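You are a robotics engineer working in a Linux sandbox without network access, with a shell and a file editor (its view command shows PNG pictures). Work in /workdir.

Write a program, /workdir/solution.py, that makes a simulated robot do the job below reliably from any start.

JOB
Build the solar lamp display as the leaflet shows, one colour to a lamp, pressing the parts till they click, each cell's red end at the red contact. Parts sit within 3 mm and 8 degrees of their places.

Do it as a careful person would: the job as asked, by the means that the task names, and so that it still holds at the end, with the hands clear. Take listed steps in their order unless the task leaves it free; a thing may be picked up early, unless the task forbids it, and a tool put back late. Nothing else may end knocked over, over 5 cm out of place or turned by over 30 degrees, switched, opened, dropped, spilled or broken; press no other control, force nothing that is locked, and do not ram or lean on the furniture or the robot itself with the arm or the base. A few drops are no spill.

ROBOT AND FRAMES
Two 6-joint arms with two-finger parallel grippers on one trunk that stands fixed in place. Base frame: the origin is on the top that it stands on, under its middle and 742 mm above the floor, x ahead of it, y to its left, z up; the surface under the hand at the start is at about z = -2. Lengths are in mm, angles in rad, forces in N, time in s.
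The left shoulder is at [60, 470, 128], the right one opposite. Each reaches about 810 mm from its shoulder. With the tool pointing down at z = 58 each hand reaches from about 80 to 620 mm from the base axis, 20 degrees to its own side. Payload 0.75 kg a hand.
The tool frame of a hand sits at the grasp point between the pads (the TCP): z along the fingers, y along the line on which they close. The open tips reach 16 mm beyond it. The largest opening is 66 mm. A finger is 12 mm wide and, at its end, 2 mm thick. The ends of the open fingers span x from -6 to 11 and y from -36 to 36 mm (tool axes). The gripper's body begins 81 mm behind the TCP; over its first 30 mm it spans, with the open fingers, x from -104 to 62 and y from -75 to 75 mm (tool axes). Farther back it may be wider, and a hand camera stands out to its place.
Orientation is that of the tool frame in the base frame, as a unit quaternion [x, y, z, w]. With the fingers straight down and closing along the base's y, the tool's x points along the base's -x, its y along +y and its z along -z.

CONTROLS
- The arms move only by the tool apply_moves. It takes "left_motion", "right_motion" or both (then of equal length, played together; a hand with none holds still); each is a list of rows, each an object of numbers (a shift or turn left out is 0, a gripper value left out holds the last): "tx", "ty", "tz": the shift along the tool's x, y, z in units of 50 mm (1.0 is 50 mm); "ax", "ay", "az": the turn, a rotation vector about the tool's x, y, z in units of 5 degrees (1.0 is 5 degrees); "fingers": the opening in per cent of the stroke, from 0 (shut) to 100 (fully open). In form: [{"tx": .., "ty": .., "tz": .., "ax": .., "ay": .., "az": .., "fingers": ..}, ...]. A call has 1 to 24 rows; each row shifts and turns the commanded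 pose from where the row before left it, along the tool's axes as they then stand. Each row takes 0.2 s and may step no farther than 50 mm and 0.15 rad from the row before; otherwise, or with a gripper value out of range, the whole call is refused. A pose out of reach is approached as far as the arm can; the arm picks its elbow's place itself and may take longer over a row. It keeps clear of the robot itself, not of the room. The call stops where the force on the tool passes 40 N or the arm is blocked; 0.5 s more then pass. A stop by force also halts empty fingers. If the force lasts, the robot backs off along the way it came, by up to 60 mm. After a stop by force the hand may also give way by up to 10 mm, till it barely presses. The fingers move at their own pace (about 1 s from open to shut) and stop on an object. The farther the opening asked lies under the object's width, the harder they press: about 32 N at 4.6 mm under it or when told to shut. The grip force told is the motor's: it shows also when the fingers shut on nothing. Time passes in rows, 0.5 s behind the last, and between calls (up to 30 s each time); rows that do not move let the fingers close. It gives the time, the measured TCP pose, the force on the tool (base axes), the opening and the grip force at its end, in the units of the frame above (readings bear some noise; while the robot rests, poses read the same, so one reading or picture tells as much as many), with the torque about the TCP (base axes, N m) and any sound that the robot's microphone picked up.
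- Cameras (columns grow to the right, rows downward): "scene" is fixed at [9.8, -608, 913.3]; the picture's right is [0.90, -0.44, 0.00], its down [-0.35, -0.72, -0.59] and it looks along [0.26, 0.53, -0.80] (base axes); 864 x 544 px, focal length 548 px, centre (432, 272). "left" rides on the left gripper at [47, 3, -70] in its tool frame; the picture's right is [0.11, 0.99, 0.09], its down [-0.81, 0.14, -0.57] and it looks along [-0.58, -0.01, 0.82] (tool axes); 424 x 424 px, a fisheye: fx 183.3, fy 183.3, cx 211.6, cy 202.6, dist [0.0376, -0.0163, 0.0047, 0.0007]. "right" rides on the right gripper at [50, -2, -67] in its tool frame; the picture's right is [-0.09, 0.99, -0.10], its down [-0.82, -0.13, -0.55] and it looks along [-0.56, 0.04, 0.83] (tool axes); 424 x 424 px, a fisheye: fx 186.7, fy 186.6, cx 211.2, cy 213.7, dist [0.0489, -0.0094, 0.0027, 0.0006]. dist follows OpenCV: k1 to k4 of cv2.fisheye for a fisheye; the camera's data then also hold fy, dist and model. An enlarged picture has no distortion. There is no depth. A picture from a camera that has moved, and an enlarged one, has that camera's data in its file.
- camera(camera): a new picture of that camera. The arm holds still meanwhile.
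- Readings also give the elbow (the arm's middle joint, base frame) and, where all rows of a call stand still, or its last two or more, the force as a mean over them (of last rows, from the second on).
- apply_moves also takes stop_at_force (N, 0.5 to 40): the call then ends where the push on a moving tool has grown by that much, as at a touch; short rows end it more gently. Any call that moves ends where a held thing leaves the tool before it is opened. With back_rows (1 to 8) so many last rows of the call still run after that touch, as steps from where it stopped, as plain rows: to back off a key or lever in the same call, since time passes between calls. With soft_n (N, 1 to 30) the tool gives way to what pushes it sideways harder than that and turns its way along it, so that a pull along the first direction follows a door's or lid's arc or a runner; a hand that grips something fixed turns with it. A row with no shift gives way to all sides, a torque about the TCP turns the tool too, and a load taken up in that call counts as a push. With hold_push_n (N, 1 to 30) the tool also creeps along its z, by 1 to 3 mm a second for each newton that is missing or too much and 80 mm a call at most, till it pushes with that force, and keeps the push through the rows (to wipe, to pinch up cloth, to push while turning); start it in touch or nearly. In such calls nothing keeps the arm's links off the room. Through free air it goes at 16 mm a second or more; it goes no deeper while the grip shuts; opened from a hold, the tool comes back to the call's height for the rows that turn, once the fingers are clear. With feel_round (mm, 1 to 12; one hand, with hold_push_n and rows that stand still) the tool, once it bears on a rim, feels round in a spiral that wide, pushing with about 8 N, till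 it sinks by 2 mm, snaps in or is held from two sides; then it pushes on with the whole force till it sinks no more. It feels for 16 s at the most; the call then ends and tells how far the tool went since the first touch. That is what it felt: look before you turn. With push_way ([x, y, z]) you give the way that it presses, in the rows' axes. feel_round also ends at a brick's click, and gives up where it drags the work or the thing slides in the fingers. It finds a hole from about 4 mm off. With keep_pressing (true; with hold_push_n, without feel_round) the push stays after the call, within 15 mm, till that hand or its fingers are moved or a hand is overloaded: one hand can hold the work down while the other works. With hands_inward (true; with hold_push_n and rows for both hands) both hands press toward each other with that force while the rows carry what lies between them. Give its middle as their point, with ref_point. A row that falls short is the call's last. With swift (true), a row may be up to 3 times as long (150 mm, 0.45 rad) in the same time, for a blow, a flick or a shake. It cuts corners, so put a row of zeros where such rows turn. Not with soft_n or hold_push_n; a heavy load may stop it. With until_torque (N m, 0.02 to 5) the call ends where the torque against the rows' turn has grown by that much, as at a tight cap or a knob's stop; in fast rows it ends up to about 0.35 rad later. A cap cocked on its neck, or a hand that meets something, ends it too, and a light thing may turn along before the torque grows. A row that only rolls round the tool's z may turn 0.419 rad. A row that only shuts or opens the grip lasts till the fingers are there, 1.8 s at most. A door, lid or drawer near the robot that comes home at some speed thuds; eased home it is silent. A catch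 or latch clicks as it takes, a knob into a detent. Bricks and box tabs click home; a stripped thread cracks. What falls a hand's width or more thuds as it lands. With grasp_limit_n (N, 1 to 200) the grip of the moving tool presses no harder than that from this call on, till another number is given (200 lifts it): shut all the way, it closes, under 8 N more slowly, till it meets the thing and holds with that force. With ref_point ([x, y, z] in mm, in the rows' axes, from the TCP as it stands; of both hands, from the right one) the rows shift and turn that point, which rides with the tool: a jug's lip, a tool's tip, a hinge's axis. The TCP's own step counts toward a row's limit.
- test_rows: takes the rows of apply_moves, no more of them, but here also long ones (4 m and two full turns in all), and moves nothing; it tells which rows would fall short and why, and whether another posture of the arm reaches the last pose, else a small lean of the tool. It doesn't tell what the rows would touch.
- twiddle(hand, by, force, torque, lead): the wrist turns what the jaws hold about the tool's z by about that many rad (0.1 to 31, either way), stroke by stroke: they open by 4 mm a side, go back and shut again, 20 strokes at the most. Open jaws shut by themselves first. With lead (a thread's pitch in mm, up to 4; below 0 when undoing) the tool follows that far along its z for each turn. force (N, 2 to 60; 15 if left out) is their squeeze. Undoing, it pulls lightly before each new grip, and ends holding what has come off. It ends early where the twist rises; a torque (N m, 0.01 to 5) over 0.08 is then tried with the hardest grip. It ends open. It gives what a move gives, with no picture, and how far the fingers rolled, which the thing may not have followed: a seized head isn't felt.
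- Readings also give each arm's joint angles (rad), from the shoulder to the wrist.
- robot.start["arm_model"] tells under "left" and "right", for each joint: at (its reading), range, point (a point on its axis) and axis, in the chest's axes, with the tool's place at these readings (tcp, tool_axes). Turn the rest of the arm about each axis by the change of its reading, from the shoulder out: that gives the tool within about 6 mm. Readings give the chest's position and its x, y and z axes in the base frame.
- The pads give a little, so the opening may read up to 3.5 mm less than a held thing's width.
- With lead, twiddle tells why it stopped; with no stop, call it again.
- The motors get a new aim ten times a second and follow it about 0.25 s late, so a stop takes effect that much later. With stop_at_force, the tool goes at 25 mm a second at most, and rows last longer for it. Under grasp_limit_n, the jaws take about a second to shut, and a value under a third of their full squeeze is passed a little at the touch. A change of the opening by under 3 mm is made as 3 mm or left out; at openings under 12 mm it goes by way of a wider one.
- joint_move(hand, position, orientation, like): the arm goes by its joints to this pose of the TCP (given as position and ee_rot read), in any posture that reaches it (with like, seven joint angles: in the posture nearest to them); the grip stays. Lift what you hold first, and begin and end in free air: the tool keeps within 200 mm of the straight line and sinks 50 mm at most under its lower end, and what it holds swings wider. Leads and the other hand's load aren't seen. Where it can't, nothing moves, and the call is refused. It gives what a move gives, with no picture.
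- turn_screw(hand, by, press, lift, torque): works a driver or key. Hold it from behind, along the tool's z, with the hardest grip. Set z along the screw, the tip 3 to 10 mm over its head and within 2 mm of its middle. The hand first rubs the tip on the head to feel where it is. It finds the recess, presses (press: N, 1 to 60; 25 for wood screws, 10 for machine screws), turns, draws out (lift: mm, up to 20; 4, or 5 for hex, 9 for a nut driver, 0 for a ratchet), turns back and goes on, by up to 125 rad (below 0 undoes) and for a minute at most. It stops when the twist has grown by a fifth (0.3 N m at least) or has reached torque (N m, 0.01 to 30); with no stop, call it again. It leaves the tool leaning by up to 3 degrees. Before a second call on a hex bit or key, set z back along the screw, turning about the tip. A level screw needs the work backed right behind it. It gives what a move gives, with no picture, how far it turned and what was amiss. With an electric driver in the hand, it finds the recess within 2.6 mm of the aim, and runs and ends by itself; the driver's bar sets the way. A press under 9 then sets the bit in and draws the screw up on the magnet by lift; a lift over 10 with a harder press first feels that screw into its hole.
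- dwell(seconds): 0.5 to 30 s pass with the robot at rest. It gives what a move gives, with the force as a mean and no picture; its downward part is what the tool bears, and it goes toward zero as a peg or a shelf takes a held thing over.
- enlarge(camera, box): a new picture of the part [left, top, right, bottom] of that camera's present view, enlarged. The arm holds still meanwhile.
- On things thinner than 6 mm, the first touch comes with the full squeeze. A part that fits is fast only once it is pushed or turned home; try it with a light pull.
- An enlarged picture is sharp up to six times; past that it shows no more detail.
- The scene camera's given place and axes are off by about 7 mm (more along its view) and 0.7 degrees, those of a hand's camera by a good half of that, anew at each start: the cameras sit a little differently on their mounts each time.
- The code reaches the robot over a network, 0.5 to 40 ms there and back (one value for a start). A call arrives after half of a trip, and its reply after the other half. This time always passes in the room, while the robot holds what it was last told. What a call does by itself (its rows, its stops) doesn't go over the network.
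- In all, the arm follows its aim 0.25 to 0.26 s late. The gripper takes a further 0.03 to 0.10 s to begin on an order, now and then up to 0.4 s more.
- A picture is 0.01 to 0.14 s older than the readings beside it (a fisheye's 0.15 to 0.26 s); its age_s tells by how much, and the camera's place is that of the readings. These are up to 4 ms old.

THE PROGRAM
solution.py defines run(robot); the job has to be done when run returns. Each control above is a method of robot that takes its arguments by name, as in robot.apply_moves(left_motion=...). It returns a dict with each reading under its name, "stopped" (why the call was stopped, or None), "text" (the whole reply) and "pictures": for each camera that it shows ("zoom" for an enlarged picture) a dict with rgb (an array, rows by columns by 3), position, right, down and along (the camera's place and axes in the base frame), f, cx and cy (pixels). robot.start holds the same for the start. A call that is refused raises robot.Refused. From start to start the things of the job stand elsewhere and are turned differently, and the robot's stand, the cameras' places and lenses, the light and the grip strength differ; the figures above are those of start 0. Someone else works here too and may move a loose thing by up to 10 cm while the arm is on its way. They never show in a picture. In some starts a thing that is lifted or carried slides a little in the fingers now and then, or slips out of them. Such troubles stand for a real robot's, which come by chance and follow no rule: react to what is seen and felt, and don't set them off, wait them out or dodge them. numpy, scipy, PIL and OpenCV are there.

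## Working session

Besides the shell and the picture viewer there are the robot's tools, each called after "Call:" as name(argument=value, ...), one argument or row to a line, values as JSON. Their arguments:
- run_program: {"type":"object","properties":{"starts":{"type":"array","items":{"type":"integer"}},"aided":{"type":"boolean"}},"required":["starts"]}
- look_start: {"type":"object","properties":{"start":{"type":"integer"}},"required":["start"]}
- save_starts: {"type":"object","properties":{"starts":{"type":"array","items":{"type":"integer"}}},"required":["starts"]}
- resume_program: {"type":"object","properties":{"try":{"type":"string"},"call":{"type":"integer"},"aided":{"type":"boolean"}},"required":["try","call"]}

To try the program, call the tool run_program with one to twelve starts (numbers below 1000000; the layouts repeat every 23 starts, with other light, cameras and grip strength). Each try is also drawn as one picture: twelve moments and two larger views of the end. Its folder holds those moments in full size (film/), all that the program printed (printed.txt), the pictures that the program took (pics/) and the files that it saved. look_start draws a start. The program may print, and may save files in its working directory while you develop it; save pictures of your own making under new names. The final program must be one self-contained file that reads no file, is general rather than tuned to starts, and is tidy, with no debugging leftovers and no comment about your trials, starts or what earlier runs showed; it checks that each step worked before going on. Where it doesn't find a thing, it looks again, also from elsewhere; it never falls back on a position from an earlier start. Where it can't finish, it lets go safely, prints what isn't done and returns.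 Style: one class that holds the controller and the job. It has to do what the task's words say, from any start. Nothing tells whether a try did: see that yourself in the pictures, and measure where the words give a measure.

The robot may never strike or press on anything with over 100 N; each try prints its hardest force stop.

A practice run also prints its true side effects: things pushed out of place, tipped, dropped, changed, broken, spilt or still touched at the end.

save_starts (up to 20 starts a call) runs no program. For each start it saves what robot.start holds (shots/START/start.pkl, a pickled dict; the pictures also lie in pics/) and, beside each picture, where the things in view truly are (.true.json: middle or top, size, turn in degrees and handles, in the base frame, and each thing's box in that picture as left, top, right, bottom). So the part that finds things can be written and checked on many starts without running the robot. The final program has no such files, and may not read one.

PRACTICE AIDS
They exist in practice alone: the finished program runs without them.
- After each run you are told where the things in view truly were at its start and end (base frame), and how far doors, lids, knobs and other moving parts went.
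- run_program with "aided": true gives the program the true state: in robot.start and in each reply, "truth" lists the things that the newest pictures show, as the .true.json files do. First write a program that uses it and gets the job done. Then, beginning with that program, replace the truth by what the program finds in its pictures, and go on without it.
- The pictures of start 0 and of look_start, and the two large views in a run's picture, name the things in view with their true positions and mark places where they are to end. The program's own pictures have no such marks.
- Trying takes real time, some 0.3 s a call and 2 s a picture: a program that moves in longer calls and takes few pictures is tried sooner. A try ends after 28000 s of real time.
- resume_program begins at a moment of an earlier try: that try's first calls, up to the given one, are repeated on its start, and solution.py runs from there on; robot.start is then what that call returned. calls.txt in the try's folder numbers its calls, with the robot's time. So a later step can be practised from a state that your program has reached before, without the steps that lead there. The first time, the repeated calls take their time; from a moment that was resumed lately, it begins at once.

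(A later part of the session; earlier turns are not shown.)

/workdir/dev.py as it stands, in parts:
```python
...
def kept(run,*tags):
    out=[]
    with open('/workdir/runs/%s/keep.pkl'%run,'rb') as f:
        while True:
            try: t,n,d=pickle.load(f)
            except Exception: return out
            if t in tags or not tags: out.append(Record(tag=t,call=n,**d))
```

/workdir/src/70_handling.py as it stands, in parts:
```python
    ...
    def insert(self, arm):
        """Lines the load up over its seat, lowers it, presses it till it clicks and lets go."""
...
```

```bash
cd /workdir && cp -r src /tmp/src_041 && cat src/30_catalogue.py && grep -n "price sign cost" runs/038_start56/log.txt && awk '/price sign cost/{f=1} f' runs/038_start56/log.txt | cut -c1-190 | head -60
```

```text
# ---------------------------------------------------------------- the things of the job
# Sizes are nominal; their common scale is measured on the stand. A part's z axis points up in
# the built lamp, but a cell's points to its red end.

COLOURS = ('orange', 'white', 'black')
STEPS = ('spike', 'tube', 'lens', 'head', 'cell', 'lid')
DISCS = ('head', 'lid')
STAND_TOP = 58
HOLES = (-125, -35, 55)
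SLOT = 135
RACK_TOP = 8
STRIPE_PITCH = 4.25
SPINS = {'head': range(0, 180, 20), 'lid': range(0, 90, 18), 'sign': range(0, 180, 20)}
HUES = (('orange',), ('black', 'dark'), ('white', 'glass'), ('green', 'red'), ('yellow',))
TUBE_LENGTHS = {'orange': 64, 'white': 82, 'black': 100}
GLASSES = {'orange': [(14, 20), (25, 52), (25, 58)],
           'white': [(14, 20), (23, 25.6), (28, 40), (26.5, 50), (25, 58)],
           'black': [(22, 20), (25, 23.7), (25, 58)]}


def part_shape(kind, colour):
    if kind == 'spike':
        return union(turned([(1.5, 0), (7.45, 20), (7.45, 50)], colour), turned([(11, 50), (11, 56)], colour),
                     turned([(8, 56), (8, 77), (5.9, 80)], colour))
    if kind == 'tube':
        top = TUBE_LENGTHS[colour]
        return union(turned([(11, 0), (11, top - 14)], colour), ring(9.5, 0 * Z, -Z),
                     turned([(8.95, top - 14), (8.95, top - 2.2), (7.3, top)], colour))
    if kind == 'lens':
        return union(turned([(14.1, 0), (14.1, 20)], 'dark' if colour == 'black' else colour),
                     turned(GLASSES[colour], 'glass', 1), ring(22, 58 * Z))
    if kind == 'head':
        return union(turned([(20, 0), (21.6, 2), (21.6, 7)], colour), turned([(28, 7), (28, 13.1)], colour),
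                     turned([(24.6, 13.1), (24.6, 16), (22.8, 17)], colour),
                     block((15, 18.8), (-5, 5), (17, 29), 'red'), block((-18.8, -15), (-5, 5), (17, 29), None),
                     *(block((-3.8, 3.8), ys, (17, 21.3), colour) for ys in ((7.4, 10.1), (-10.1, -7.4))))
    if kind == 'cell':
        return union(turned([(6.2, 0), (7, 0.8), (7, 19.1)], 'green', 1),
                     turned([(7, 19.1), (7, 26.2), (6.2, 27)], 'red'), turned([(3, 27), (3, 28)], None))
    if kind == 'lid':
        return union(turned([(28.5, 0), (28.5, 21), (26.5, 23)], colour), rectangle((-17, 17), (-17, 17), 23.3),
                     solid_only(list(itertools.product((-17, 17), (-17, 17), (23, 23.3))), None))
    return union(block((-7.8, 7.8), (-2, 2), (0, 52), 'yellow'), block((-30, 30), (-2, 2), (52, 90), 'yellow'),
                 *(line((-29, 2 * side, 78.8), (29, 2 * side, 78.8), side * Y) for side in (-1, 1)))


def hold_at(height, width, reach, lean, cost=0.0, leans=range(-145, 146, 10), across=0 * Z, aside=0, final=True,
            run_up=0):
    """A way to hold a part.

    The pads close at this height, on its axis or aside of it, and their tips go past that point by the reach.
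    Leans are the angles in degrees between tool and axis; lean is the best. Only a final hold can seat the part.
    The hand comes from above, or with a run-up along its fingers.
    """
    return Record(point=np.array([aside, 0, height]), width=width, reach=reach, lean=lean, cost=cost, leans=leans,
                  across=turn(across), final=final, run_up=run_up)


# Holds that leave the middle of the sign's board to the other hand.
OFFERS = [hold_at(72, 4, 5, 55, 0, range(15, 76, 10), aside=21),
          hold_at(72, 4, 5, -65, 1, range(-75, -24, 10), aside=-21),
          *(hold_at(height, 15.6, 1.7, 90, 4, (-90, 90), 90 * DEG * Z) for height in (40, 20))]


def fitting_of(kind, colour):
    """How a part is handled.

    level: its height over the stand's foot when it is home; depth: how far it goes in; crown: how far above its
    level fingertips can press on it; folds: how many of its turned positions are alike; tilts: how many degrees it
    may be from upright when loose, and how likely that is; rests: the tilts at which it may be put down.
    """
    tube = TUBE_LENGTHS.get(colour, 0)
    head = STAND_TOP + tube + 43
    if kind == 'spike':
        return dict(level=STAND_TOP - 50, depth=50, crown=80, folds=24, tilts={83: 1, 95: 1, 0: 0.7}, rests=(83,),
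                    holds=[hold_at(68, 16, 6, -55), hold_at(38, 15, 4, -75, 3, final=False)])
    if kind == 'tube':
        return dict(level=STAND_TOP + 6, depth=24, crown=tube, folds=24, tilts={90: 1, 0: 1, 180: 0.7}, rests=(90,),
                    holds=[hold_at(36, 22, 6, -50), hold_at(tube - 22, 22, 6, -50, 0.7), hold_at(18, 22, 5, -50, 1.5)])
    if kind == 'lens':
        height, width, lying = {'orange': (53, 50, 78), 'white': (41, 56, 71), 'black': (48, 50, 90)}[colour]
        return dict(level=STAND_TOP + tube - 8, depth=14, crown=49, folds=24, tilts={0: 1, 180: 0.7, lying: 0.9},
                    rests=(0, lying), holds=[hold_at(height, width, 6, -25)])
    if kind == 'head':
        return dict(level=head, depth=7, crown=17, folds=1, tilts={0: 1, 180: 0.8, 146: 0.8, 214: 0.8},
                    rests=(0,), holds=[hold_at(10, 56, 3.5, -25)])
    if kind == 'cell':
        leans = [*range(-140, -39, 10), *range(40, 141, 10)]
        return dict(level=head + 24, depth=13, crown=7, folds=24, tilts={90: 1, 0: 0.7, 180: 0.7}, rests=(90,),
                    holds=[*(hold_at(14 + off, 14, 3, 90, abs(off) / 3, leans) for off in (0, -6, 6)),
                           hold_at(14, 28, 3.5, 0, 3, (0,), 90 * DEG * X, final=False)])
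    if kind == 'lid':
        return dict(level=head + 13, depth=15, crown=23, folds=2, tilts={0: 1, 180: 0.75, 90: 0.7}, rests=(0,),
                    holds=[hold_at(12, 57, 6, -25)])
    return dict(level=STAND_TOP - 30, depth=30, crown=90, folds=2, tilts={0: 1, 90: 0.9}, rests=(90,),
                holds=[hold_at(72, 4, 6, -35, 0, range(-85, 86, 10)),
                       *(hold_at(80, 4, 5, -35, 1, range(-85, 86, 10), aside=off) for off in (-20, 20)),
                       hold_at(76, 60, 6, -35, 2, range(-75, 76, 10), 90 * DEG * Z),
                       hold_at(71, 60, 1.7, -90, 5, (-90, 90), 90 * DEG * Z),
                       hold_at(40, 15.6, 1.7, 90, 0, (-90, 90), 90 * DEG * Z, final=False),
                       hold_at(40.5, 15.6, 4, -70, 5, range(-83, -47, 5), 90 * DEG * Z, run_up=16)])


def resting(part, tilt, angle, place):
    """The pose of a part that lies at this tilt and heading, with its middle over the place."""
    pose = turn(angle * Z) @ turn(tilt * DEG * Y) @ turn(90 * DEG * Z * (part.kind in ('head', 'sign')))
    below = np.r_[carry(pose, middle_of(part.shape))[:2], carry(pose, corners_of(part.shape))[:, 2].min()]
    return shift(place - below) @ pose


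def overturned(part, pose):
    """Whether a head or a lid is off its underside, so that it is in doubt how it is turned about its axis."""
    return part.kind in DISCS and pose[2, 2] < 0.8


def stand_shape():
    return union(block((-180, 180), (-55, 55), (0, 56.4), 'wood'),
                 block((-178.3, 178.3), (-53.8, 53.8), (56.4, STAND_TOP), 'green'),
                 *(ring(8, x * X + STAND_TOP * Z) for x in HOLES),
                 rectangle((SLOT - 8.6, SLOT + 8.6), (-2.7, 2.7), STAND_TOP))


def rack_shape():
    rows = (-39, 21, 81)
    return union(block((-89.5, 89.5), (-112, 112), (0, RACK_TOP), 'wood'),
                 block((-29.2, 10.5), (-68.8, 110.7), (RACK_TOP, 61.6), 'wood'),
                 block((-4.4, 55.2), (-110.8, -84.7), (RACK_TOP, 35.4), 'wood'),
                 *(ring(8.4, np.array([-9.3, y, 61.6])) for y in rows),
                 *(moved(turned([(6.8, RACK_TOP), (6.8, 22.6)], 'wood'), shift([59.3, y, 0])) for y in rows))


SHEET = turn(-90 * DEG * Z) @ turn(57.5 * DEG * X)
PLAN_MIDDLE, PLAN_SCALE = np.array([103, 45, 0]), 0.5217


def leaflet_shape():
    """The leaning sheet with the frames of its panels and of its plan of the display."""
    plan = moved(rectangle((-180, 180), (-55, 55), 0), shift(PLAN_MIDDLE), PLAN_SCALE)
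    sheet = union(block((-215.7, 215.7), (0, 307.7), (-1, 0), 'white'), plan,
                  rectangle((-206.5, 206.5), (6.3, 275.5), 0),
                  *(line((-206, y, 0), (206, y, 0)) for y in (95.5, 185.6)),
                  *(line((x, 95 if x else 6, 0), (x, 275, 0)) for x in (-103.6, 0, 103.6)))
    return union(moved(sheet, SHEET), solid_only(list(itertools.product((5, 200), (-216, 216), (-1, 0))), 'white'))


402:1433.1 #1015 price sign cost 5.3 left lean 55 open 20 RELAY [382.4 333.8  -0.2]
472:1715.9 #1227 price sign cost 0.7 right lean -55 open 20 
1433.1 #1015 price sign cost 5.3 left lean 55 open 20 RELAY [382.4 333.8  -0.2]
1448.1 #1020   see 0.87 0.62 [383.5 330.8  40.3] [ 0.2 -1.5 -0.9] [ 0.4  0.  -0.9]
1452.1 #1024   see 0.79 0.56 [384.7 330.7  40. ] [ 0.9 -0.   0.1] [ 0.2 -0.1 -0. ]
1454.0 #1025   down [ 1.  -0.4 -0.2]
1454.9 #1026   gap 2.5 3.7 32.6 [ 0.5 -0.1 -0.6]
1475.5 #1032   held 0.93 [ 1.6 -1.2  1.6] [ 0.9 -0.3  1.4]
1475.5 #1032   pass 0.2 0.0 [143.  117.6   7.6] -120 -35
1486.4 #1037   see 0.74 0.5 [140.8 118.7  49.1] [-1.1  1.3  0.1] [0.8 0.3 0.1]
1493.5 #1043   see 0.8 0.57 [140.7 119.2  48.6] [ 0.   0.7 -0.5] [ 0.3 -0.1  0.3]
1495.4 #1044   down [-0.2  1.2 -0.8]
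1496.4 #1045   dragged [-0.1  0.2 -0.3] [-0.  0. -0.]
1496.4 #1045   gap 2.5 3.7 33.2 [ 0.3  0.3 -3.1]
1514.7 #1052   held 0.77 [ 0.4  0.1 -0.2] [-0.3 -0.3 -0.3]
1514.7 #1054   seat 0.66 0.89 35 [ 0.7  1.  -0. ] [-0.  -0.1 -0.1] [-0.2 -0.1 -0.8]
1522.1 #1060   held 0.74 [ 0.7  0.1 -1.2] [-0.   0.9 -0.2]
1522.1 #1062   seat 0.63 0.92 13 [ 0.9  1.2 -0.4] [-0.2  0.  -0.1] [-0.1 -0.5 -0.2]
1527.4 #1065   hover [-0.1  0.1  8.6]
1528.9 #1066   press 0 False [-0.3, -1.9, 13.0] [ 2.   3.5 10.6]
1530.2 #1067   press 6 False [-2.5, -1.8, 18.3] [ 1.7  3.8 10.5]
1531.4 #1068 TROUBLE the price sign did not go into its seat
1535.6 #1072   held 0.76 [-0.1 -0.  -0. ] [-0.   0.1  0.1]
1535.6 #1074   seat 0.65 0.91 37 [ 0.5  1.3 -0.5] [ 0.1 -0.  -0.1] [-0.  -0.4 -0.3]
1545.9 #1082   held 0.78 [ 0.6  0.  -0.8] [ 0.1  0.7 -0.1]
1545.9 #1084   seat 0.63 0.92 15 [ 0.5  1.2 -0.3] [-0.1  0.1 -0.2] [ 0.  -0.5 -0.2]
1558.8 #1092   hover [0.3 1.1 6.8]
1560.4 #1093   press 0 False [0.8, -0.9, 13.1] [ 1.5  3.4 10.5]
1561.7 #1094   press 6 False [0.3, -0.9, 16.5] [ 1.3  3.6 10.5]
1562.8 #1095 TROUBLE the price sign did not go into its seat
1567.0 #1099   held 0.74 [ 0.6  0.  -1.1] [-0.   1.1  0.1]
1567.0 #1101   seat 0.65 0.89 35 [ 0.6  1.  -0.4] [ 0.  -0.  -0.2] [-0.2 -0.3 -0.5]
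1582.3 #1112   held 0.72 [-0.  -0.   0.2] [ 0.1 -0.3 -0.1]
1582.3 #1114   seat 0.64 0.88 27 [ 0.2  1.3 -0.3] [-0.2  0.1 -0.1] [ 0.  -0.6 -0.1]
1595.2 #1122   hover [0.8 1.  8.4]
1596.8 #1123   press 0 False [1.2, 0.6, 12.7] [ 1.7  2.2 10.8]
1598.1 #1124   press 6 False [-0.3, 0.4, 15.6] [ 0.5  2.3 10.8]
1599.2 #1125 TROUBLE the price sign did not go into its seat
1603.5 #1129   held 0.73 [-0.1 -0.   0.1] [-0.   0.1  0. ]
1603.5 #1131   seat 0.64 0.9 36 [ 0.4  1.2 -0.5] [ 0.   0.  -0.1] [-0.  -0.4 -0.1]
1618.6 #1142   held 0.76 [0.  0.  0.1] [ 0.  -0.1 -0. ]
1618.6 #1144   seat 0.64 0.93 11 [ 0.7  1.2 -0.2] [-0.2  0.1 -0. ] [-0.  -0.4 -0.2]
1630.0 #1151   hover [-0.1 -0.3  7.9]
1631.5 #1152   press 0 False [-1.0, -0.9, 11.8] [ 0.8  2.2 10.8]
1632.9 #1153   press 6 False [-0.6, 0.4, 15.8] [ 1.2  2.3 10.8]
1634.0 #1154 TROUBLE the price sign did not go into its seat
1638.2 #1158   held 0.72 [ 0.7  0.  -1.3] [-0.   1.2  0.1]
1638.2 #1160   seat 0.64 0.66 58 [ 0.3 -0.4 -0.6] [-0.1  0.1 -0.1] [0.  0.8 0.6]
1651.6 #1170   held 0.73 [-0.2  0.   0.3] [-0.  -0.4 -0.1]
1651.6 #1172   seat 0.64 0.92 17 [ 0.3  1.1 -0.1] [-0.2  0.1 -0.1] [ 0.1 -0.5 -0.2]
1651.6 #1172   hover [-0.4  0.4  7.6]
1653.8 #1173   press 0 False [0.4, -2.2, 11.7] [ 1.2  1.9 11. ]
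1655.1 #1174   press 6 False [-0.3, -2.2, 18.2] [ 1.6  2.1 10.8]
1656.3 #1175 TROUBLE the price sign did not go into its seat
1660.5 #1179   held 0.71 [-0.1 -0.   0. ] [0.  0.4 0. ]
1660.5 #1181   seat 0.64 0.87 44 [ 0.3  1.  -0.7] [ 0.   0.  -0.1] [-0.  -0.7  0.2]
1664.7 #1185   held 0.73 [-0.1  0.   0.3] [ 0.  -0.3 -0.1]
1664.7 #1187   seat 0.63 0.9 15 [0.3 1.  0. ] [-0.2  0.1 -0.1] [ 0.1 -0.5 -0.2]
1664.7 #1187   hover [-0.2  0.   7.3]
1666.9 #1188   press 0 False [-0.6, -4.2, 12.8] [ 2.9  1.9 10.5]
1668.2 #1189   press 6 False [1.2, 0.8, 17.9] [ 2.5  2.4 10.7]
1669.3 #1190 TROUBLE the price sign did not go into its seat
```

```bash
cd /workdir && cat vw.py dev.py && python vw.py 038_start56 held,local 1050 1063 2 600
```

```text
# vw.py run tag[,tag] first last [cols size] : kept views with their fits
from dev import *
run,tags,a,z=sys.argv[1],sys.argv[2].split(','),int(sys.argv[3]),int(sys.argv[4]); cols=int(sys.argv[5]) if len(sys.argv)>5 else 3; size=int(sys.argv[6]) if len(sys.argv)>6 else 424
K=kept(run); S=[k for k in K if k.tag=='state'][0].state; P={p.name:moved(part_shape(p.kind,p.colour),np.eye(4),S['scale']) for p in S['parts']}
ims=[]
for k in K:
    if k.tag in tags and a<=k.call<=z:
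        if k.tag=='local': it=[(k.shape,k.pose),(P[k.part],k.held)]
        elif k.tag=='whole': it=[(S['stand'].shape,k.pose)]
        elif hasattr(k,'part'): it=[(P[k.part],k.pose)]
        else: it=[]
        ims.append(draw(k.view,[] if os.environ.get('RAW') else it,size,False,'%s %d %s'%(k.tag,k.call,getattr(k,'part',''))))
cv2.imwrite('v/vw.png',tile(ims,cols)); print(len(ims))
import glob,pickle,json,time,sys,os
_src=''.join(open(_f).read() for _f in sorted(glob.glob('/workdir/src/*.py')))
open('/tmp/all.py','w').write(_src)
def LOG(*a): print(*a)
def KEEP(*a,**k): pass
exec(compile(_src,'/tmp/all.py','exec'))
np.set_printoptions(precision=2,suppress=True,linewidth=170)
def loadv(p):
    d=json.load(open(p+'.json')); d['rgb']=cv2.imread(p+'.png')[...,::-1].copy(); return view_of(d)
def tile(ims,cols):
    h=max(i.shape[0] for i in ims);w=max(i.shape[1] for i in ims)
    M=np.zeros(((len(ims)+cols-1)//cols*h,cols*w,3),np.uint8)
    for k,i in enumerate(ims): M[k//cols*h:k//cols*h+i.shape[0],k%cols*w:k%cols*w+i.shape[1]]=i
    return M
def draw(view,items,size=424,crop=True,text='',gamma=0.8):
    P=[project(view,edge_samples(s,p,view,(),900)[0]) for s,p in items]
    H,W=view.rgb.shape[:2]; A=np.vstack(P) if P else np.zeros((0,2))
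    if crop and len(A): lo,hi=A.min(0),A.max(0); c=(lo+hi)/2; r=(hi-lo).max()*0.58+5; w=h=size; k=size/(2*r)
    else: c=np.array([W,H])/2-.5; k=size/H; w,h=int(W*k),size
    M=np.array([[k,0,w/2-k*c[0]],[0,k,h/2-k*c[1]]])
    src=(255*(view.rgb[...,::-1]/255)**gamma); src[~view.usable,0]+=50
    im=cv2.warpAffine(src.clip(0,255).astype(np.uint8),M,(w,h),flags=cv2.INTER_CUBIC)
    for i,p in enumerate(P):
        for u in (p@M[:,:2].T+M[:,2]).round().astype(int):
            if 0<=u[0]<w and 0<=u[1]<h: im[u[1],u[0]]=[(0,255,255),(255,0,255),(0,255,0)][i%3]
    cv2.putText(im,text,(3,12),0,0.45,(0,0,255),1)
    return im
def rpose(r,h):
    M=shift(r[h+'_position']); M[:3,:3]=Rotation.from_quat(r[h+'_ee_rot']).as_matrix(); return M
def ortho(v,o,a,b,na,nb,step):
    A,B=np.meshgrid(np.arange(na)*step,np.arange(nb)*step); p=project(v,np.array(o)+A[...,None]*a+B[...,None]*b).astype(np.float32)
    im=cv2.remap((255*(v.rgb[...,::-1]/255)**.6).astype(np.uint8),p[...,0],p[...,1],cv2.INTER_LINEAR); k=int(100/step); im[::k,::3]=(0,255,255); im[::3,::k]=(0,255,255); return im
def kept(run,*tags):
    out=[]
    with open('/workdir/runs/%s/keep.pkl'%run,'rb') as f:
        while True:
            try: t,n,d=pickle.load(f)
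            except Exception: return out
            if t in tags or not tags: out.append(Record(tag=t,call=n,**d))
4
```

View /workdir/v/vw.png

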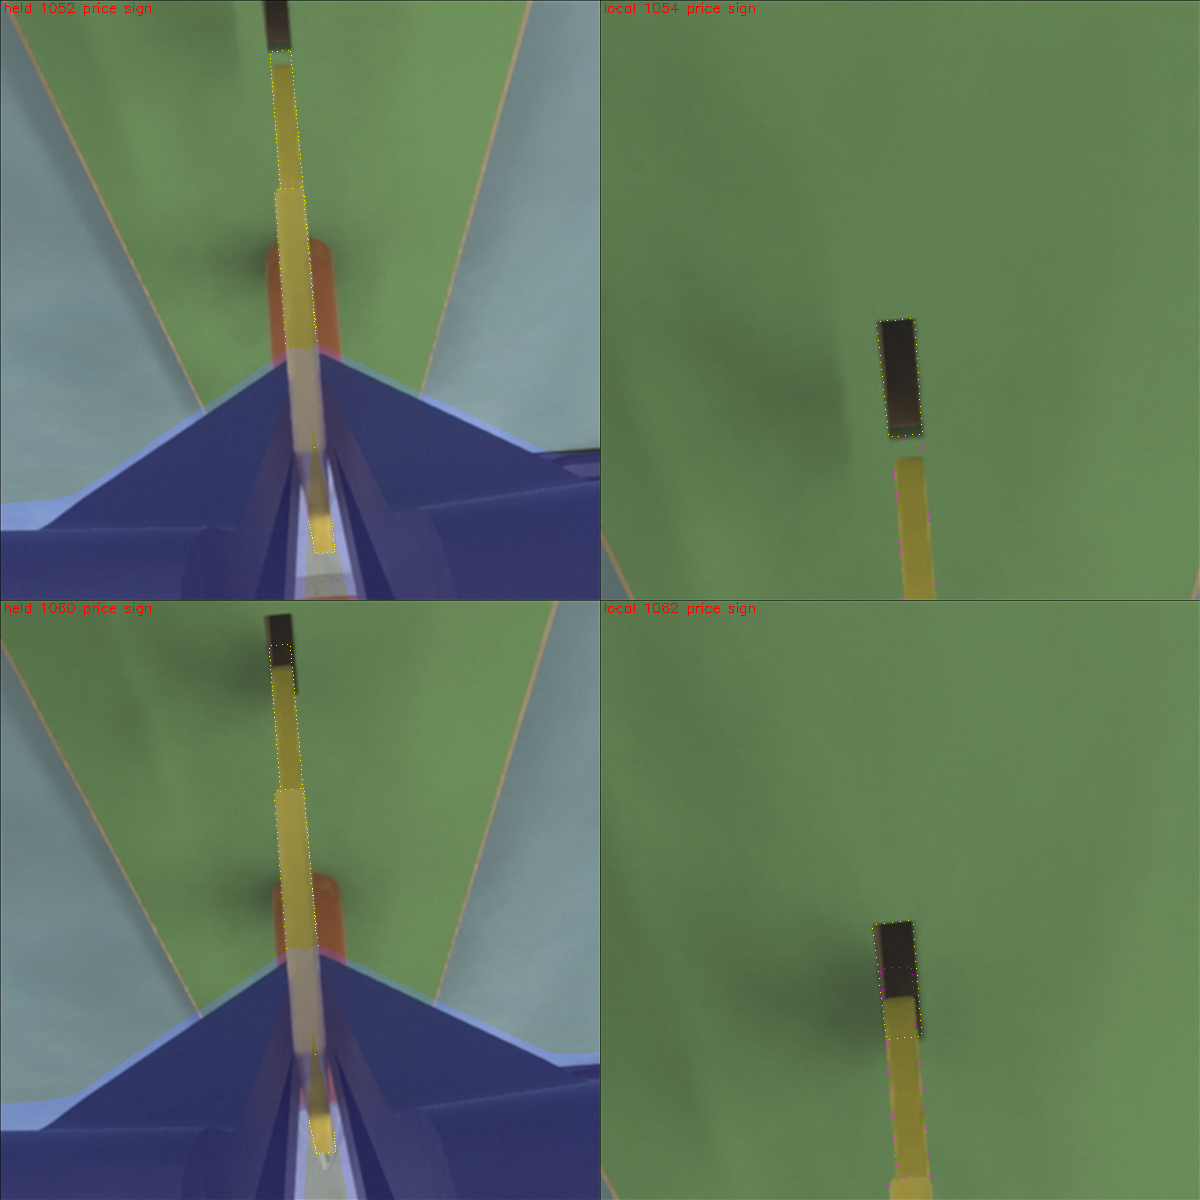

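```bash
cd /workdir && cat src/10_geometry.py src/20_shapes.py src/40_vision.py
```

```text
"""Builds the solar lamp display with two arms.

Every thing on the table has a small solid model. Its pose is found by laying the model's
edges on the edges of a picture. Lengths are in mm, angles in rad, poses are 4 x 4 matrices.
"""
import contextlib
import itertools
from types import SimpleNamespace as Record

import cv2
import numpy as np
from scipy import ndimage
from scipy.optimize import least_squares
from scipy.spatial import ConvexHull
from scipy.spatial.transform import Rotation

DEG = np.pi / 180
X, Y, Z = np.eye(3)


# ---------------------------------------------------------------- poses

def turn(vector):
    pose = np.eye(4)
    pose[:3, :3] = cv2.Rodrigues(np.asarray(vector, float))[0]
    return pose


def shift(vector):
    pose = np.eye(4)
    pose[:3, 3] = vector
    return pose


def inverse(pose):
    result = np.eye(4)
    result[:3, :3] = pose[:3, :3].T
    result[:3, 3] = -pose[:3, :3].T @ pose[:3, 3]
    return result


def carry(pose, points):
    return np.asarray(points, float) @ pose[:3, :3].T + pose[:3, 3]


def turn_of(pose):
    return Rotation.from_matrix(pose[:3, :3]).as_rotvec()


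def turn_about(point, vector):
    return shift(point) @ turn(vector) @ shift(-np.asarray(point))


def length(vectors):
    return np.linalg.norm(vectors, axis=-1)


def unit(vectors):
    return vectors / (length(vectors)[..., None] + 1e-12)


def swing(start, end):
    """The shortest turn from one direction to another, as a rotation vector."""
    axis = np.cross(start, end)
    return unit(axis) * np.arctan2(length(axis), np.dot(start, end))


def heading(vector):
    return np.arctan2(vector[1], vector[0])


def level(pose, height):
    """The pose set upright at this height."""
    return shift([pose[0, 3], pose[1, 3], height]) @ turn(heading(pose[:, 0]) * Z)


def cheapest(*choices):
    return min(choices, key=lambda each: each.cost)


def wrap(angle, period=2 * np.pi):
    return (angle + period / 2) % period - period / 2


# ---------------------------------------------------------------- solid models
# A shape is a list of convex solids and a list of edge samples. Each sample has a point, a
# tangent, the normals of the two faces that meet there, and a weight for the case that both
# faces are seen.

def shape_of(points, tangents, faces_a, faces_b, crease, corners=None, colour=None):
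    vectors = np.stack(np.broadcast_arrays(points, tangents, faces_a, faces_b)[1:], 1)
    solids = []
    if corners is not None:
        planes = np.unique(ConvexHull(corners).equations.round(4), axis=0)
        solids.append(Record(corners=corners, planes=planes, colour=colour))
    return Record(points=points, vectors=vectors, crease=np.full(len(points), crease, float),
                  solids=solids)


def union(*shapes):
    return Record(points=np.concatenate([s.points for s in shapes]),
                  vectors=np.concatenate([s.vectors for s in shapes]),
                  crease=np.concatenate([s.crease for s in shapes]),
                  solids=[solid for s in shapes for solid in s.solids])


def moved_solids(shape, pose, scale=1.0):
    solids = []
    for solid in shape.solids:
        normals = solid.planes[:, :3] @ pose[:3, :3].T
        offsets = solid.planes[:, 3] * scale - normals @ pose[:3, 3]
        solids.append(Record(corners=carry(pose, solid.corners * scale),
                             planes=np.c_[normals, offsets], colour=solid.colour))
    return solids


def moved(shape, pose, scale=1.0):
    return Record(points=carry(pose, shape.points * scale), vectors=shape.vectors @ pose[:3, :3].T,
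                  crease=shape.crease, solids=moved_solids(shape, pose, scale))


def corners_of(shape):
    return np.concatenate([solid.corners for solid in shape.solids])


def top_of(shape, pose):
    return carry(pose, corners_of(shape))[:, 2].max()


def middle_of(shape):
    return (shape.points.min(0) + shape.points.max(0)) / 2


def spokes(count, phase=0.0):
    angles = (np.arange(count) + phase) * 2 * np.pi / count
    return np.c_[np.cos(angles), np.sin(angles), np.zeros(count)]


def line(start, end, face_a=Z, face_b=None, crease=1.0):
    """A straight edge between two faces, or a line drawn on one."""
    start, end = np.asarray(start, float), np.asarray(end, float)
    count = int(np.clip(length(end - start), 1, 150))
    points = start + np.outer((np.arange(count) + 0.5) / count, end - start)
    return shape_of(points, unit(end - start), face_a, face_a if face_b is None else face_b, crease)


def ring(radius, centre, face=Z):
    """A circle drawn on a level face."""
    out = spokes(int(6 * radius))
    return shape_of(centre + radius * out, np.cross(Z, out), face, face, 1.0)


def rectangle(xs, ys, z):
    """A rectangle drawn on a level face."""
    loop = [(xs[0], ys[0], z), (xs[1], ys[0], z), (xs[1], ys[1], z), (xs[0], ys[1], z)]
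    return union(*(line(loop[i - 1], loop[i]) for i in range(4)))


def solid_only(corners, colour):
    return shape_of(np.zeros((0, 3)), X, X, X, 0, np.asarray(corners, float), colour)


def block(xs, ys, zs, colour):
    """A box with these spans."""
    sides = np.array(list(itertools.product((-1, 1), repeat=3)))
    corners = np.array(list(itertools.product(xs, ys, zs)), float)
    pieces = [solid_only(corners, colour)]
    for i, j in itertools.combinations(range(8), 2):
        faces = np.diag(sides[i])[sides[i] == sides[j]]
        if len(faces) == 2:
            pieces.append(line(corners[i], corners[j], *faces, 0.5))
    return union(*pieces)


def turned(profile, colour, crease=0.4):
    """A convex solid of revolution about z, from (radius, height) pairs going up."""
    profile = np.array(profile, float)
    steps = unit(np.diff(profile, axis=0))
    faces = np.vstack([(0, -1), np.c_[steps[:, 1], -steps[:, 0]], (0, 1)])

    def swept(pair, out):
        return pair[0] * out + pair[1] * Z

    pieces = [solid_only(np.concatenate([swept(p, spokes(20)) for p in profile]), colour)]
    for pair, below, above in zip(profile, faces, faces[1:]):
        out = spokes(max(int(6 * pair[0]), 6))
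        pieces.append(shape_of(swept(pair, out), np.cross(Z, out), swept(below, out),
                               swept(above, out), crease * (below @ above < 0.8)))
    out, before, after = spokes(72), spokes(72, -0.5), spokes(72, 0.5)
    for low, high, step, face in zip(profile, profile[1:], steps, faces[1:]):
        count = max(int(length(high - low)), 1)
        for share in (np.arange(count) + 0.5) / count:
            pieces.append(shape_of(swept(low + share * (high - low), out), swept(step, out),
                                   swept(face, before), swept(face, after), 0))
    return union(*pieces)


def behind(solid, points, eye, margin):
    """Which points the solid, grown by the margin, hides from the eye."""
    centre = solid.corners.mean(0)
    sight = unit(points - eye)
    near = length(np.cross(sight, centre - eye)) < length(solid.corners - centre).max() + 2 * margin
    hidden = np.zeros(len(points), bool)
    if near.any():
        outside = points[near] @ solid.planes[:, :3].T + solid.planes[:, 3] - margin
        closing = (points[near] - eye) @ solid.planes[:, :3].T
        crossing = outside / np.where(np.abs(closing) < 1e-9, 1e-9, closing)
        enter = np.where(closing > -1e-9, crossing, 0).max(1).clip(0)
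        leave = np.where(closing > -1e-9, 1, crossing).min(1)
        hidden[near] = enter < leave
    return hidden


def visible_edges(shape, eye, screens=()):
    """Points, tangents and weights of the edges that the eye sees."""
    facing = np.einsum('nij,nj->ni', shape.vectors[:, 1:], eye - shape.points) > 0
    weights = np.where(facing[:, 0] != facing[:, 1], 1.0, facing[:, 0] * shape.crease)
    keep = weights > 0
    points, tangents, weights = shape.points[keep], shape.vectors[keep, 0], weights[keep]
    for solids, margin in ((shape.solids, -0.15), (screens, 1.0)):
        for solid in solids:
            weights[behind(solid, points, eye, margin)] *= 0.4 * (solid.colour == 'glass')
    keep = weights > 0.1
    return points[keep], tangents[keep], weights[keep]


# ---------------------------------------------------------------- pictures

DIRECTIONS = 12


def view_of(picture):
    axes = np.array([picture['right'], picture['down'], picture['along']], float).T
    pose = shift(picture['position'])
    pose[:3, :3] = Rotation.from_matrix(axes).as_matrix()
    fisheye = picture.get('model') == 'fisheye'
    rgb = np.asarray(picture['rgb'])
    return Record(rgb=rgb, pose=pose, focal=np.array([picture['f'], picture.get('fy', picture['f'])]),
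                  centre=np.array([picture['cx'], picture['cy']]) - 0.5,
                  bend=np.r_[picture['dist'][::-1], 1] if fisheye else None,
                  usable=np.ones(rgb.shape[:2], bool), edges=None, colours=None)


def project(view, points):
    local = (np.asarray(points, float) - view.pose[:3, 3]) @ view.pose[:3, :3]
    if view.bend is None:
        return local[..., :2] / np.maximum(local[..., 2:], 1) * view.focal + view.centre
    radius = np.hypot(local[..., 0], local[..., 1]) + 1e-9
    angle = np.minimum(np.arctan2(radius, local[..., 2]), 1.6)
    stretch = angle * np.polyval(view.bend, angle ** 2) / radius
    return local[..., :2] * stretch[..., None] * view.focal + view.centre


def sight_lines(view, pixels):
    flat = (np.asarray(pixels, float) - view.centre) / view.focal
    depth = np.ones(flat.shape[:-1])
    if view.bend is not None:
        angle = radius = length(flat) + 1e-9
        for _ in range(8):
            angle = radius / np.polyval(view.bend, angle ** 2)
        depth = radius / np.tan(angle)
    return unit(np.concatenate([flat, depth[..., None]], -1)) @ view.pose[:3, :3].T


def on_level(view, pixels, height):
    """The points at the given height that the pixels show."""
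    sight, eye = sight_lines(view, pixels), view.pose[:3, 3]
    return eye + sight * ((height - eye[2]) / np.minimum(sight[..., 2:], -1e-3))


def box_for(camera, points):
    """The box of a fisheye's picture whose enlargement just shows the points."""
    local = carry(inverse(camera.pose), points)
    flat = (local[:, :2] / np.maximum(local[:, 2:], 1)).clip(-1.6, 1.6)
    middle, half = (flat.min(0) + flat.max(0)) / 2, np.ptp(flat, axis=0).max() / 2
    wanted = np.arctan(np.clip(middle + max(half, 0.12) * np.array([[-1], [1]]), -1.7, 1.7))
    box = camera.centre + 0.85 * wanted * camera.focal
    for _ in range(10):
        sight = sight_lines(camera, list(itertools.product(*np.linspace(*box, 7).T))) @ camera.pose[:3, :3]
        angles = np.arctan2(sight[:, :2], sight[:, 2:])
        box += 0.5 * (wanted - [angles.min(0), angles.max(0)]) * camera.focal
    return (box + 0.5).clip(0, camera.usable.shape[::-1]).ravel().tolist()


def lookup(image, pixels):
    """The image's values at the pixels, zero outside it."""
    columns, rows = np.moveaxis(np.rint(pixels).astype(int), -1, 0)
    inside = (columns >= 0) & (columns < image.shape[1]) & (rows >= 0) & (rows < image.shape[0])
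    return image[rows * inside, columns * inside] * inside


def paint(image, pixels, value):
    """Fills the convex hull of the pixels."""
    hull = cv2.convexHull(np.rint(np.clip(pixels, -4000, 4000) * 8).astype(np.int32))
    cv2.fillConvexPoly(image, hull, value, shift=3)


def grown(mask, reach):
    size = 2 * int(reach) + 1
    return cv2.dilate(mask.astype(np.uint8), cv2.getStructuringElement(cv2.MORPH_ELLIPSE, (size, size))) > 0


def edges_of(view):
    """The picture's edge points, and for each pixel and direction the nearest of them."""
    if view.edges is not None:
        return view.edges
    image = cv2.GaussianBlur(view.rgb.astype(np.float32), (0, 0), 1.0 if view.bend is None else 0.7)
    dx, dy = (cv2.Scharr(image, -1, *order, scale=1 / 32) for order in ((1, 0), (0, 1)))
    xx, yy, xy = (dx * dx).mean(2), (dy * dy).mean(2), (dx * dy).mean(2)
    strength = np.sqrt((xx + yy + np.hypot(xx - yy, 2 * xy)) / 2)
    floor = max(2.5 * np.median(strength[view.usable]), 0.9) if view.usable.any() else np.inf
    rows, columns = np.nonzero((strength > floor) & view.usable)
    sine, cosine = (cv2.GaussianBlur(part, (0, 0), 1.0)[rows, columns] for part in (2 * xy, xx - yy))
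    angle = np.arctan2(sine, cosine) / 2
    normal = np.c_[np.cos(angle), np.sin(angle)]
    here = strength[rows, columns]
    ahead, back = (ndimage.map_coordinates(strength, [rows + s * normal[:, 1], columns + s * normal[:, 0]],
                                           order=1, mode='nearest') for s in (1, -1))
    ridge = (here > ahead) & (here >= back)
    chains = np.zeros(strength.shape, np.uint8)
    chains[rows[ridge], columns[ridge]] = 1
    chain = cv2.connectedComponents(chains)[1][rows, columns]
    ridge &= np.bincount(chain, minlength=1)[chain] >= 6
    offset = (ahead - back) / (2 * np.maximum(2 * here - ahead - back, 1e-6))
    places = np.c_[columns, rows] + offset[:, None] * normal
    nearest = np.empty((DIRECTIONS,) + strength.shape, np.int32)
    for way in range(DIRECTIONS):
        chosen = np.flatnonzero(ridge & (np.abs(wrap(angle - way * np.pi / DIRECTIONS, np.pi)) < 21 * DEG))
        blank = np.ones(strength.shape, np.uint8)
        blank[rows[chosen], columns[chosen]] = 0
        labels = cv2.distanceTransformWithLabels(blank, cv2.DIST_L2, 5, labelType=cv2.DIST_LABEL_PIXEL)[1]
        nearest[way] = np.r_[-1, chosen][labels.clip(0, len(chosen))]
    clearness = here / (here + floor)
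    view.edges = Record(places=np.vstack([places, (-1e4, -1e4)]), clearness=np.r_[clearness, 0],
                        nearest=nearest)
    return view.edges


def leeway(turns, shifts, axes=np.eye(4)):
    """How far a pose may be off: typical turns about and shifts along the given axes."""
    return np.kron(np.eye(2), axes[:3, :3]) * np.r_[np.broadcast_to(turns, 3), np.broadcast_to(shifts, 3)]


def edge_samples(shape, pose, view, screens, most):
    """The shape's visible edges at this pose, evenly spread over the picture."""
    placed = moved(shape, pose)
    points, tangents, weights = visible_edges(placed, view.pose[:3, 3], screens)
    pixels = project(view, points)
    order = np.flatnonzero(lookup(view.usable, pixels))
    order = order[np.argsort(-weights[order], kind='stable')]
    order = order[np.sort(np.unique(pixels[order] // 2 @ (1, 1e4), return_index=True)[1])]
    order = order[np.linspace(0, len(order) - 1, min(most, len(order))).astype(int)]
    return points[order], tangents[order], weights[order]


def match_edges(view, samples, pivot, twists):
    """For each twist of the samples about the pivot: where they lie and the nearest edges."""
    points, tangents, weights = samples
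    turns = Rotation.from_rotvec(twists[:, :3]).as_matrix().transpose(0, 2, 1)
    arms = (points - pivot) @ turns
    places = arms + (pivot + twists[:, 3:])[:, None]
    pixels = project(view, places)
    along = unit(project(view, places + 0.1 * tangents @ turns) - pixels)
    normals = along[..., ::-1] * (1, -1)
    ways = np.rint(np.arctan2(normals[..., 1], normals[..., 0]) * DIRECTIONS / np.pi).astype(int) % DIRECTIONS
    edges = edges_of(view)
    cells = np.rint(pixels).astype(int).clip(0, np.array(view.usable.shape[::-1]) - 1)
    found = edges.nearest[ways, cells[..., 1], cells[..., 0]]
    gaps = edges.places[found] - pixels
    across = (gaps * normals).sum(-1)
    aside = np.maximum(np.abs((gaps * along).sum(-1)) - 1, 0)
    return Record(arms=arms, places=places, pixels=pixels, normals=normals, across=across,
                  distance=np.hypot(across, aside), weights=weights * edges.clearness[found])


def fit(shape, views, pose, spread, screens=(), guesses=600):
    """Lays the shape's edges on those of the views, near the pose and within its leeway.

    Gives the pose, the share of the edges that was found (score), the number of samples in
    view, and the information matrix of a twist about the pivot.
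    """
    pivot = carry(pose, middle_of(shape))

    def pose_at(step):
        twist = spread @ step
        return shift(twist[3:]) @ turn_about(pivot, twist[:3]) @ pose

    def sampled(step, most):
        back = pose @ inverse(pose_at(step))
        sets = [edge_samples(shape, pose_at(step), view, screens, most) for view in views]
        return [(view, (carry(back, p), t @ back[:3, :3].T, w))
                for view, (p, t, w) in zip(views, sets) if len(p) > 3]

    def scores(sets, steps, reach):
        matches = [match_edges(view, samples, pivot, steps @ spread.T) for view, samples in sets]
        found = sum((m.weights * np.exp(-0.5 * (m.distance / reach) ** 2)).sum(1) for m in matches)
        return found / sum(samples[2].sum() for _, samples in sets)

    def best(sets, steps, reach, count):
        merit = scores(sets, steps, reach) - 0.004 * (steps ** 2).sum(1)
        return steps[np.argsort(-merit)[:count]]

    def improved(sets, steps, reach):
        information, pull = 0, 0
        for view, samples in sets:
            m = match_edges(view, samples, pivot, steps @ spread.T)
            slope = np.stack([((project(view, m.places + 0.1 * axis) - m.pixels) * m.normals).sum(-1) * 10
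                              for axis in np.eye(3)], -1)
            rows = np.concatenate([np.cross(m.arms, slope), slope], -1)
            trust = m.weights / (1 + (m.distance / reach) ** 2) ** 2 / reach ** 2 * min(1, 60 / len(samples[0]))
            weighted = (rows * trust[..., None]).transpose(0, 2, 1)
            information = information + weighted @ rows
            pull = pull + weighted @ m.across[..., None]
        change = np.linalg.solve(spread.T @ information @ spread + np.eye(6), spread.T @ pull - steps[..., None])
        return steps + change[..., 0], information

    failed = Record(pose=pose, score=0.0, count=0, pivot=pivot, information=np.zeros((6, 6)))
    sets = sampled(np.zeros(6), 140)
    if not sets:
        return failed
    steps = np.random.default_rng(0).normal(size=(guesses, 6)) * np.linspace(0, 1.6, guesses)[:, None] ** 0.5
    scatter = max(np.median(length(match_edges(view, samples, pivot, steps[-30:] @ spread.T).pixels.std(0)))
                  for view, samples in sets)
    reach = max(scatter / 5, 2.0)
    steps = best(sets, steps, reach, max(guesses // 25, 4))
    for reach in np.geomspace(1.5 * reach, 1.5, 7):
        steps = improved(sets, steps, reach)[0]
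    steps = best(sets, steps, 1.5, 1)
    for reaches in ((3, 2, 1.5), (1.5, 1, 1)):
        sets = sampled(steps[0], 500)
        if not sets:
            return failed
        for reach in reaches:
            steps, information = improved(sets, steps, reach)
    return Record(pose=pose_at(steps[0]), score=scores(sets, steps, 1.2)[0],
                  count=sum(len(samples[0]) for _, samples in sets),
                  pivot=pivot + (spread @ steps[0])[3:], information=information[0])
```

```bash
cd /workdir && cat src/47_parts.py
```

```text
# ---------------------------------------------------------------- parts in pictures

def likeness(view, shape, pose, screens):
    """How well the shape's picture has the colours that it should have. Hidden or clear spots count half."""
    eye, solids = view.pose[:3, 3], moved_solids(shape, pose)

    def hiding(solids, screens):
        inner = np.vstack([(solid.corners + solid.corners.mean(0)) / 2 for solid in solids])
        return [screen for screen in screens if behind(screen, inner, eye, 0).any()]

    free, hits, screens = np.ones(view.usable.shape, bool), {}, hiding(solids, screens)
    for solid in sorted(solids, key=lambda solid: length(solid.corners.mean(0) - eye)):
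        pixels = covered(view, [solid]) & free
        free &= ~pixels
        if solid.colour:
            seen = view.usable & ~covered(view, hiding([solid], screens))
            shown = np.where(seen[pixels], colours_of(view)[solid.colour][pixels], 0.5)
            shown = shown.clip(0.5 * (solid.colour == 'glass'))
            hits[solid.colour] = np.r_[hits.get(solid.colour, np.full(100, 0.5)), shown]
    return np.prod([shown.mean() for shown in hits.values()]) ** (1 / len(hits))


def respun(part, view, found, screens=(), span=16):
    """A better fit for a head or a lid, which can turn about its axis with little to show for it."""
    spread = leeway(np.array([0.3, 0.3, 2]) * DEG, 0.3, found.pose)
    fits = [fit(part.shape, [view], found.pose @ turn(angle * DEG * Z), spread, screens, 60)
            for angle in range(-span, span + 1, 4) if part.kind in DISCS]
    return max(fits + [found], key=lambda each: each.score + 0.02 * (each is found))


def right_way_round(kind, view, pose, scale):
    """Turns a head by its red contact, and a lid by the stripes on its panel, which run along its y axis."""
    warm, _, light = shades_of(view)
    if kind == 'head':
        contact = np.array(list(itertools.product([17], (-3, 0, 3), (21, 24, 27)))) * scale
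        options = [pose, pose @ turn(np.pi * Z)]
        return max(options, key=lambda each: lookup(warm, project(view, carry(each, contact))).mean())
    if kind == 'lid':
        grid = np.stack(np.broadcast_arrays(*np.ogrid[-15:15:120j, -13:13:40j], 23.3), -1)
        ripple = np.hanning(len(grid)) * np.cos(2 * np.pi * grid[:, 0, 0] / STRIPE_PITCH)
        options = [pose, pose @ turn(np.pi / 2 * Z)]
        first, second = (ripple @ lookup(light, project(view, carry(each, grid * scale))).mean(1) for each in options)
        return options[int(second > 2 * abs(first) + 0.1)]
    return pose
```

```bash
cd /workdir && cat src/62_looking.py src/45_colours.py
```

```text
    # ------------------------------------------------------------ looking

    def rest(self):
        """Pictures are a little older than the readings, so the arm has to stand still for a moment."""
        if not self.still:
            self.ask('dwell', seconds=0.5)

    def picture(self, arm, points=None):
        """A view from the hand's camera, enlarged to show these points if there are any."""
        self.rest()
        tool = self.tool(arm)
        arm.camera.pose = tool @ arm.mount
        if points is None:
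            view = view_of(self.ask('camera', camera=arm.name)['pictures'][arm.name])
            view.usable &= length(np.indices(view.usable.shape).T - view.centre) < 1.1 * view.focal[0]
        else:
            view = view_of(self.ask('enlarge', camera=arm.name, box=box_for(arm.camera, points))['pictures']['zoom'])
        view.pose = arm.camera.pose
        fingers = np.zeros(view.usable.shape, np.uint8)
        for sections in carry(tool, finger_sections(self.gap(arm), np.linspace(16.2, -60, 14))):
            for pair in zip(sections, sections[1:]):
                paint(fingers, project(view, np.vstack(pair)), 1)
        view.grey, view.fingers = arm.greys[points is None], view.usable & ~grown(fingers == 0, 6)
        view.usable &= ~grown(fingers, 3 + view.focal[0] / 150)
        return view

    def face(self, point, distance, lean, arms, earlier, towards=0 * X):
        """Brings a camera to this distance from the point, by about that lean from straight above.

        It prefers to look towards the given side, and a posture unlike the earlier ones, to which it is added.
        Gives the arm.
        """
        gaze = inverse(shift([50, 0, -68]) @ turn(-12 * DEG * Y))
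        grid = np.array(list(itertools.product(np.arange(12) * 30 * DEG, lean + np.array([-15, 0, 15, 30]) * DEG,
                                               (0.85, 1, 1.3), np.arange(12) * 30 * DEG)))
        poses = np.tile(np.eye(4), (len(grid), 1, 1))
        poses[:, :3, :3] = Rotation.from_euler('ZYZ', grid[:, [0, 1, 3]] + (0, np.pi, 0)).as_matrix()
        poses[:, :3, 3] = point - poses[:, :3, 2] * distance * grid[:, [2]]
        choices = []
        for arm in arms:
            postures, costs = self.rate(arm, poses @ gaze, self.balls(arm, 45))
            costs += (3 * (grid[:, 1] - lean)) ** 2 + (3 * (grid[:, 2] - 1)) ** 2 + 0.3 * arm.parked
            costs += 0.08 * length(postures - self.posture(arm)) - 3 * poses[:, :3, 2] @ towards
            for posture in earlier:
                costs += 1.5 * np.exp(-length((postures - posture) * (2, 2, 1, 1, 1, 0.5)) ** 2)
            choices.append((costs.min(), arm, postures[costs.argmin()]))
        cost, arm, posture = min(choices, key=lambda choice: choice[0])
        if not np.isfinite(cost):
            raise RuntimeError('no camera gets there')
        earlier.append(posture)
        self.travel(arm, posture)
        return arm

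    def mount_camera(self, arm):
        """Corrects the camera's place on the hand, and its colour cast, by the fingers in its pictures."""
        self.rest()
        tool, outline = self.tool(arm), finger_outline(self.gap(arm))
        tips = carry(tool, outline.points[outline.points[:, 2] > -15])
        view = self.picture(arm, tips)
        view.usable[:] = True
        found = fit(outline, [view], tool, leeway(0.4 * DEG, 5), guesses=4000)
        LOG('mount', arm.name, round(found.score, 2), (inverse(found.pose) @ tool)[:3, 3], turn_of(inverse(found.pose) @ tool) / DEG)  #D
        if found.score < 0.6:
            return False
        arm.mount = inverse(found.pose) @ view.pose
        views = [self.picture(arm, tips), self.picture(arm)]
        arm.greys = [np.log(np.median(view.rgb[view.fingers], 0) + 6) for view in views]
        return True

# ---------------------------------------------------------------- colours

def shades_of(view):
    """How red, how blue and how light the pixels are, as logarithms. The grey fingers are the yardstick."""
    image = np.log(cv2.GaussianBlur(view.rgb.astype(np.float32), (0, 0), 0.9) + 6) - view.grey
    red, green, blue = np.moveaxis(image, -1, 0)
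    return red - green, blue - green, (red + green + blue) / 3


def colours_of(view):
    """For each colour of the job, the pixels that may have it."""
    if view.colours is not None:
        return view.colours
    warm, cool, light = shades_of(view)
    bluish = (cool - warm > 0.11) & (cool > -0.12) & (warm < -0.04) & (light > 0.4)
    tint, level = (np.median(x[bluish]) for x in (cool - warm, light)) if bluish.mean() > 0.1 else (0.25, 1.0)
    light, tint = light - level, (cool - warm) / tint
    plain = (cool > -0.18) & (warm < 0.15) & (cool - warm > -0.22)
    grey = plain & (tint < 0.5)
    yellow = ndimage.binary_opening((warm > -0.12) & (cool < -0.35 - 2 * np.maximum(warm, 0)))
    lettering = view.focal[0] / 45
    view.colours = {
        'orange': (warm > np.where(cool > -0.2, 0.3, 0.38)) & (cool < -0.02),
        'red': (warm > 0.4) & (cool > -0.4 * warm) | (warm > 0.8),
        'green': (warm < -0.15) & (cool < -0.17),
        'yellow': ~grown(~grown(yellow, lettering), lettering),
        'wood': (warm > 0.06) & (warm < 0.38) & (cool < -0.2),
        'white': grey & (light > -0.35),
        'black': grey & (light < -0.15) | plain & (light < -0.7),
        'dark': plain & (light < -0.7),
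        'glass': plain & (light > 0.1) & (tint < 0.75),
        'table': bluish & ~grey}
    return view.colours


def patches(mask, least=1):
    """The pixels of the mask's connected patches, the largest first."""
    labels = cv2.connectedComponents(cv2.morphologyEx(mask.astype(np.uint8), cv2.MORPH_OPEN, np.ones((3, 3))))[1]
    sizes = np.bincount(labels.ravel())
    return [np.argwhere(labels == label)[:, ::-1] for label in np.argsort(-sizes) if label and sizes[label] >= least]


def lie_of(places):
    """The middle of places on a level, and the heading and length of their long side."""
    middle, sides, angle = cv2.minAreaRect(places[:, :2].astype(np.float32))
    return np.r_[middle, places[0, 2]], (angle + 90 * (sides[1] > sides[0])) * DEG, max(sides)


def table_top(view):
    """The pixels well within the table's outline."""
    outline = np.zeros(view.usable.shape, np.uint8)
    pieces = patches(colours_of(view)['table'] & view.usable, 800)
    if pieces:
        paint(outline, np.vstack(pieces), 1)
    return ~grown(outline == 0, 5)


def covered(view, solids):
    """The pixels that show these solids."""
    image = np.zeros(view.usable.shape, np.uint8)
    for solid in solids:
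        points = solid.corners
        if len(points) <= 8:
            points = np.linspace(points[:, None], points[None], 12).reshape(-1, 3)
        ahead = unit(points - view.pose[:3, 3]) @ view.pose[:3, 2] > 0.15
        if ahead.any():
            paint(image, project(view, points[ahead]), 1)
    return image > 0
```

```bash
cd /workdir && export OPENBLAS_NUM_THREADS=1 && cat > /tmp/s1.py <<'EOF'
import sys; sys.path.insert(0,'/workdir')
from dev import *
out=[]
for d in sorted(glob.glob('runs/0[23]*_start*')):
    run=d[5:]
    if int(run[:3])<25 or not os.path.exists(d+'/keep.pkl'): continue
    K=kept(run,'held','state','local'); S=[k for k in K if k.tag=='state']
    if not S: continue
    L={k.call:k for k in K if k.tag=='local'}
    for k in K:
        if k.tag=='held' and k.part=='price sign': out.append(Record(run=run,call=k.call,view=k.view,pose=k.pose,scale=S[0].state['scale'],local=L.get(k.call+2)))
pickle.dump(out,open('/tmp/signs.pkl','wb')); print(len(out), len({o.run for o in out}), sum(o.local is not None for o in out))
EOF
time python /tmp/s1.py
```

```text
87 21 66
real	0m10.023s
user	0m1.585s
sys	0m3.155s
```

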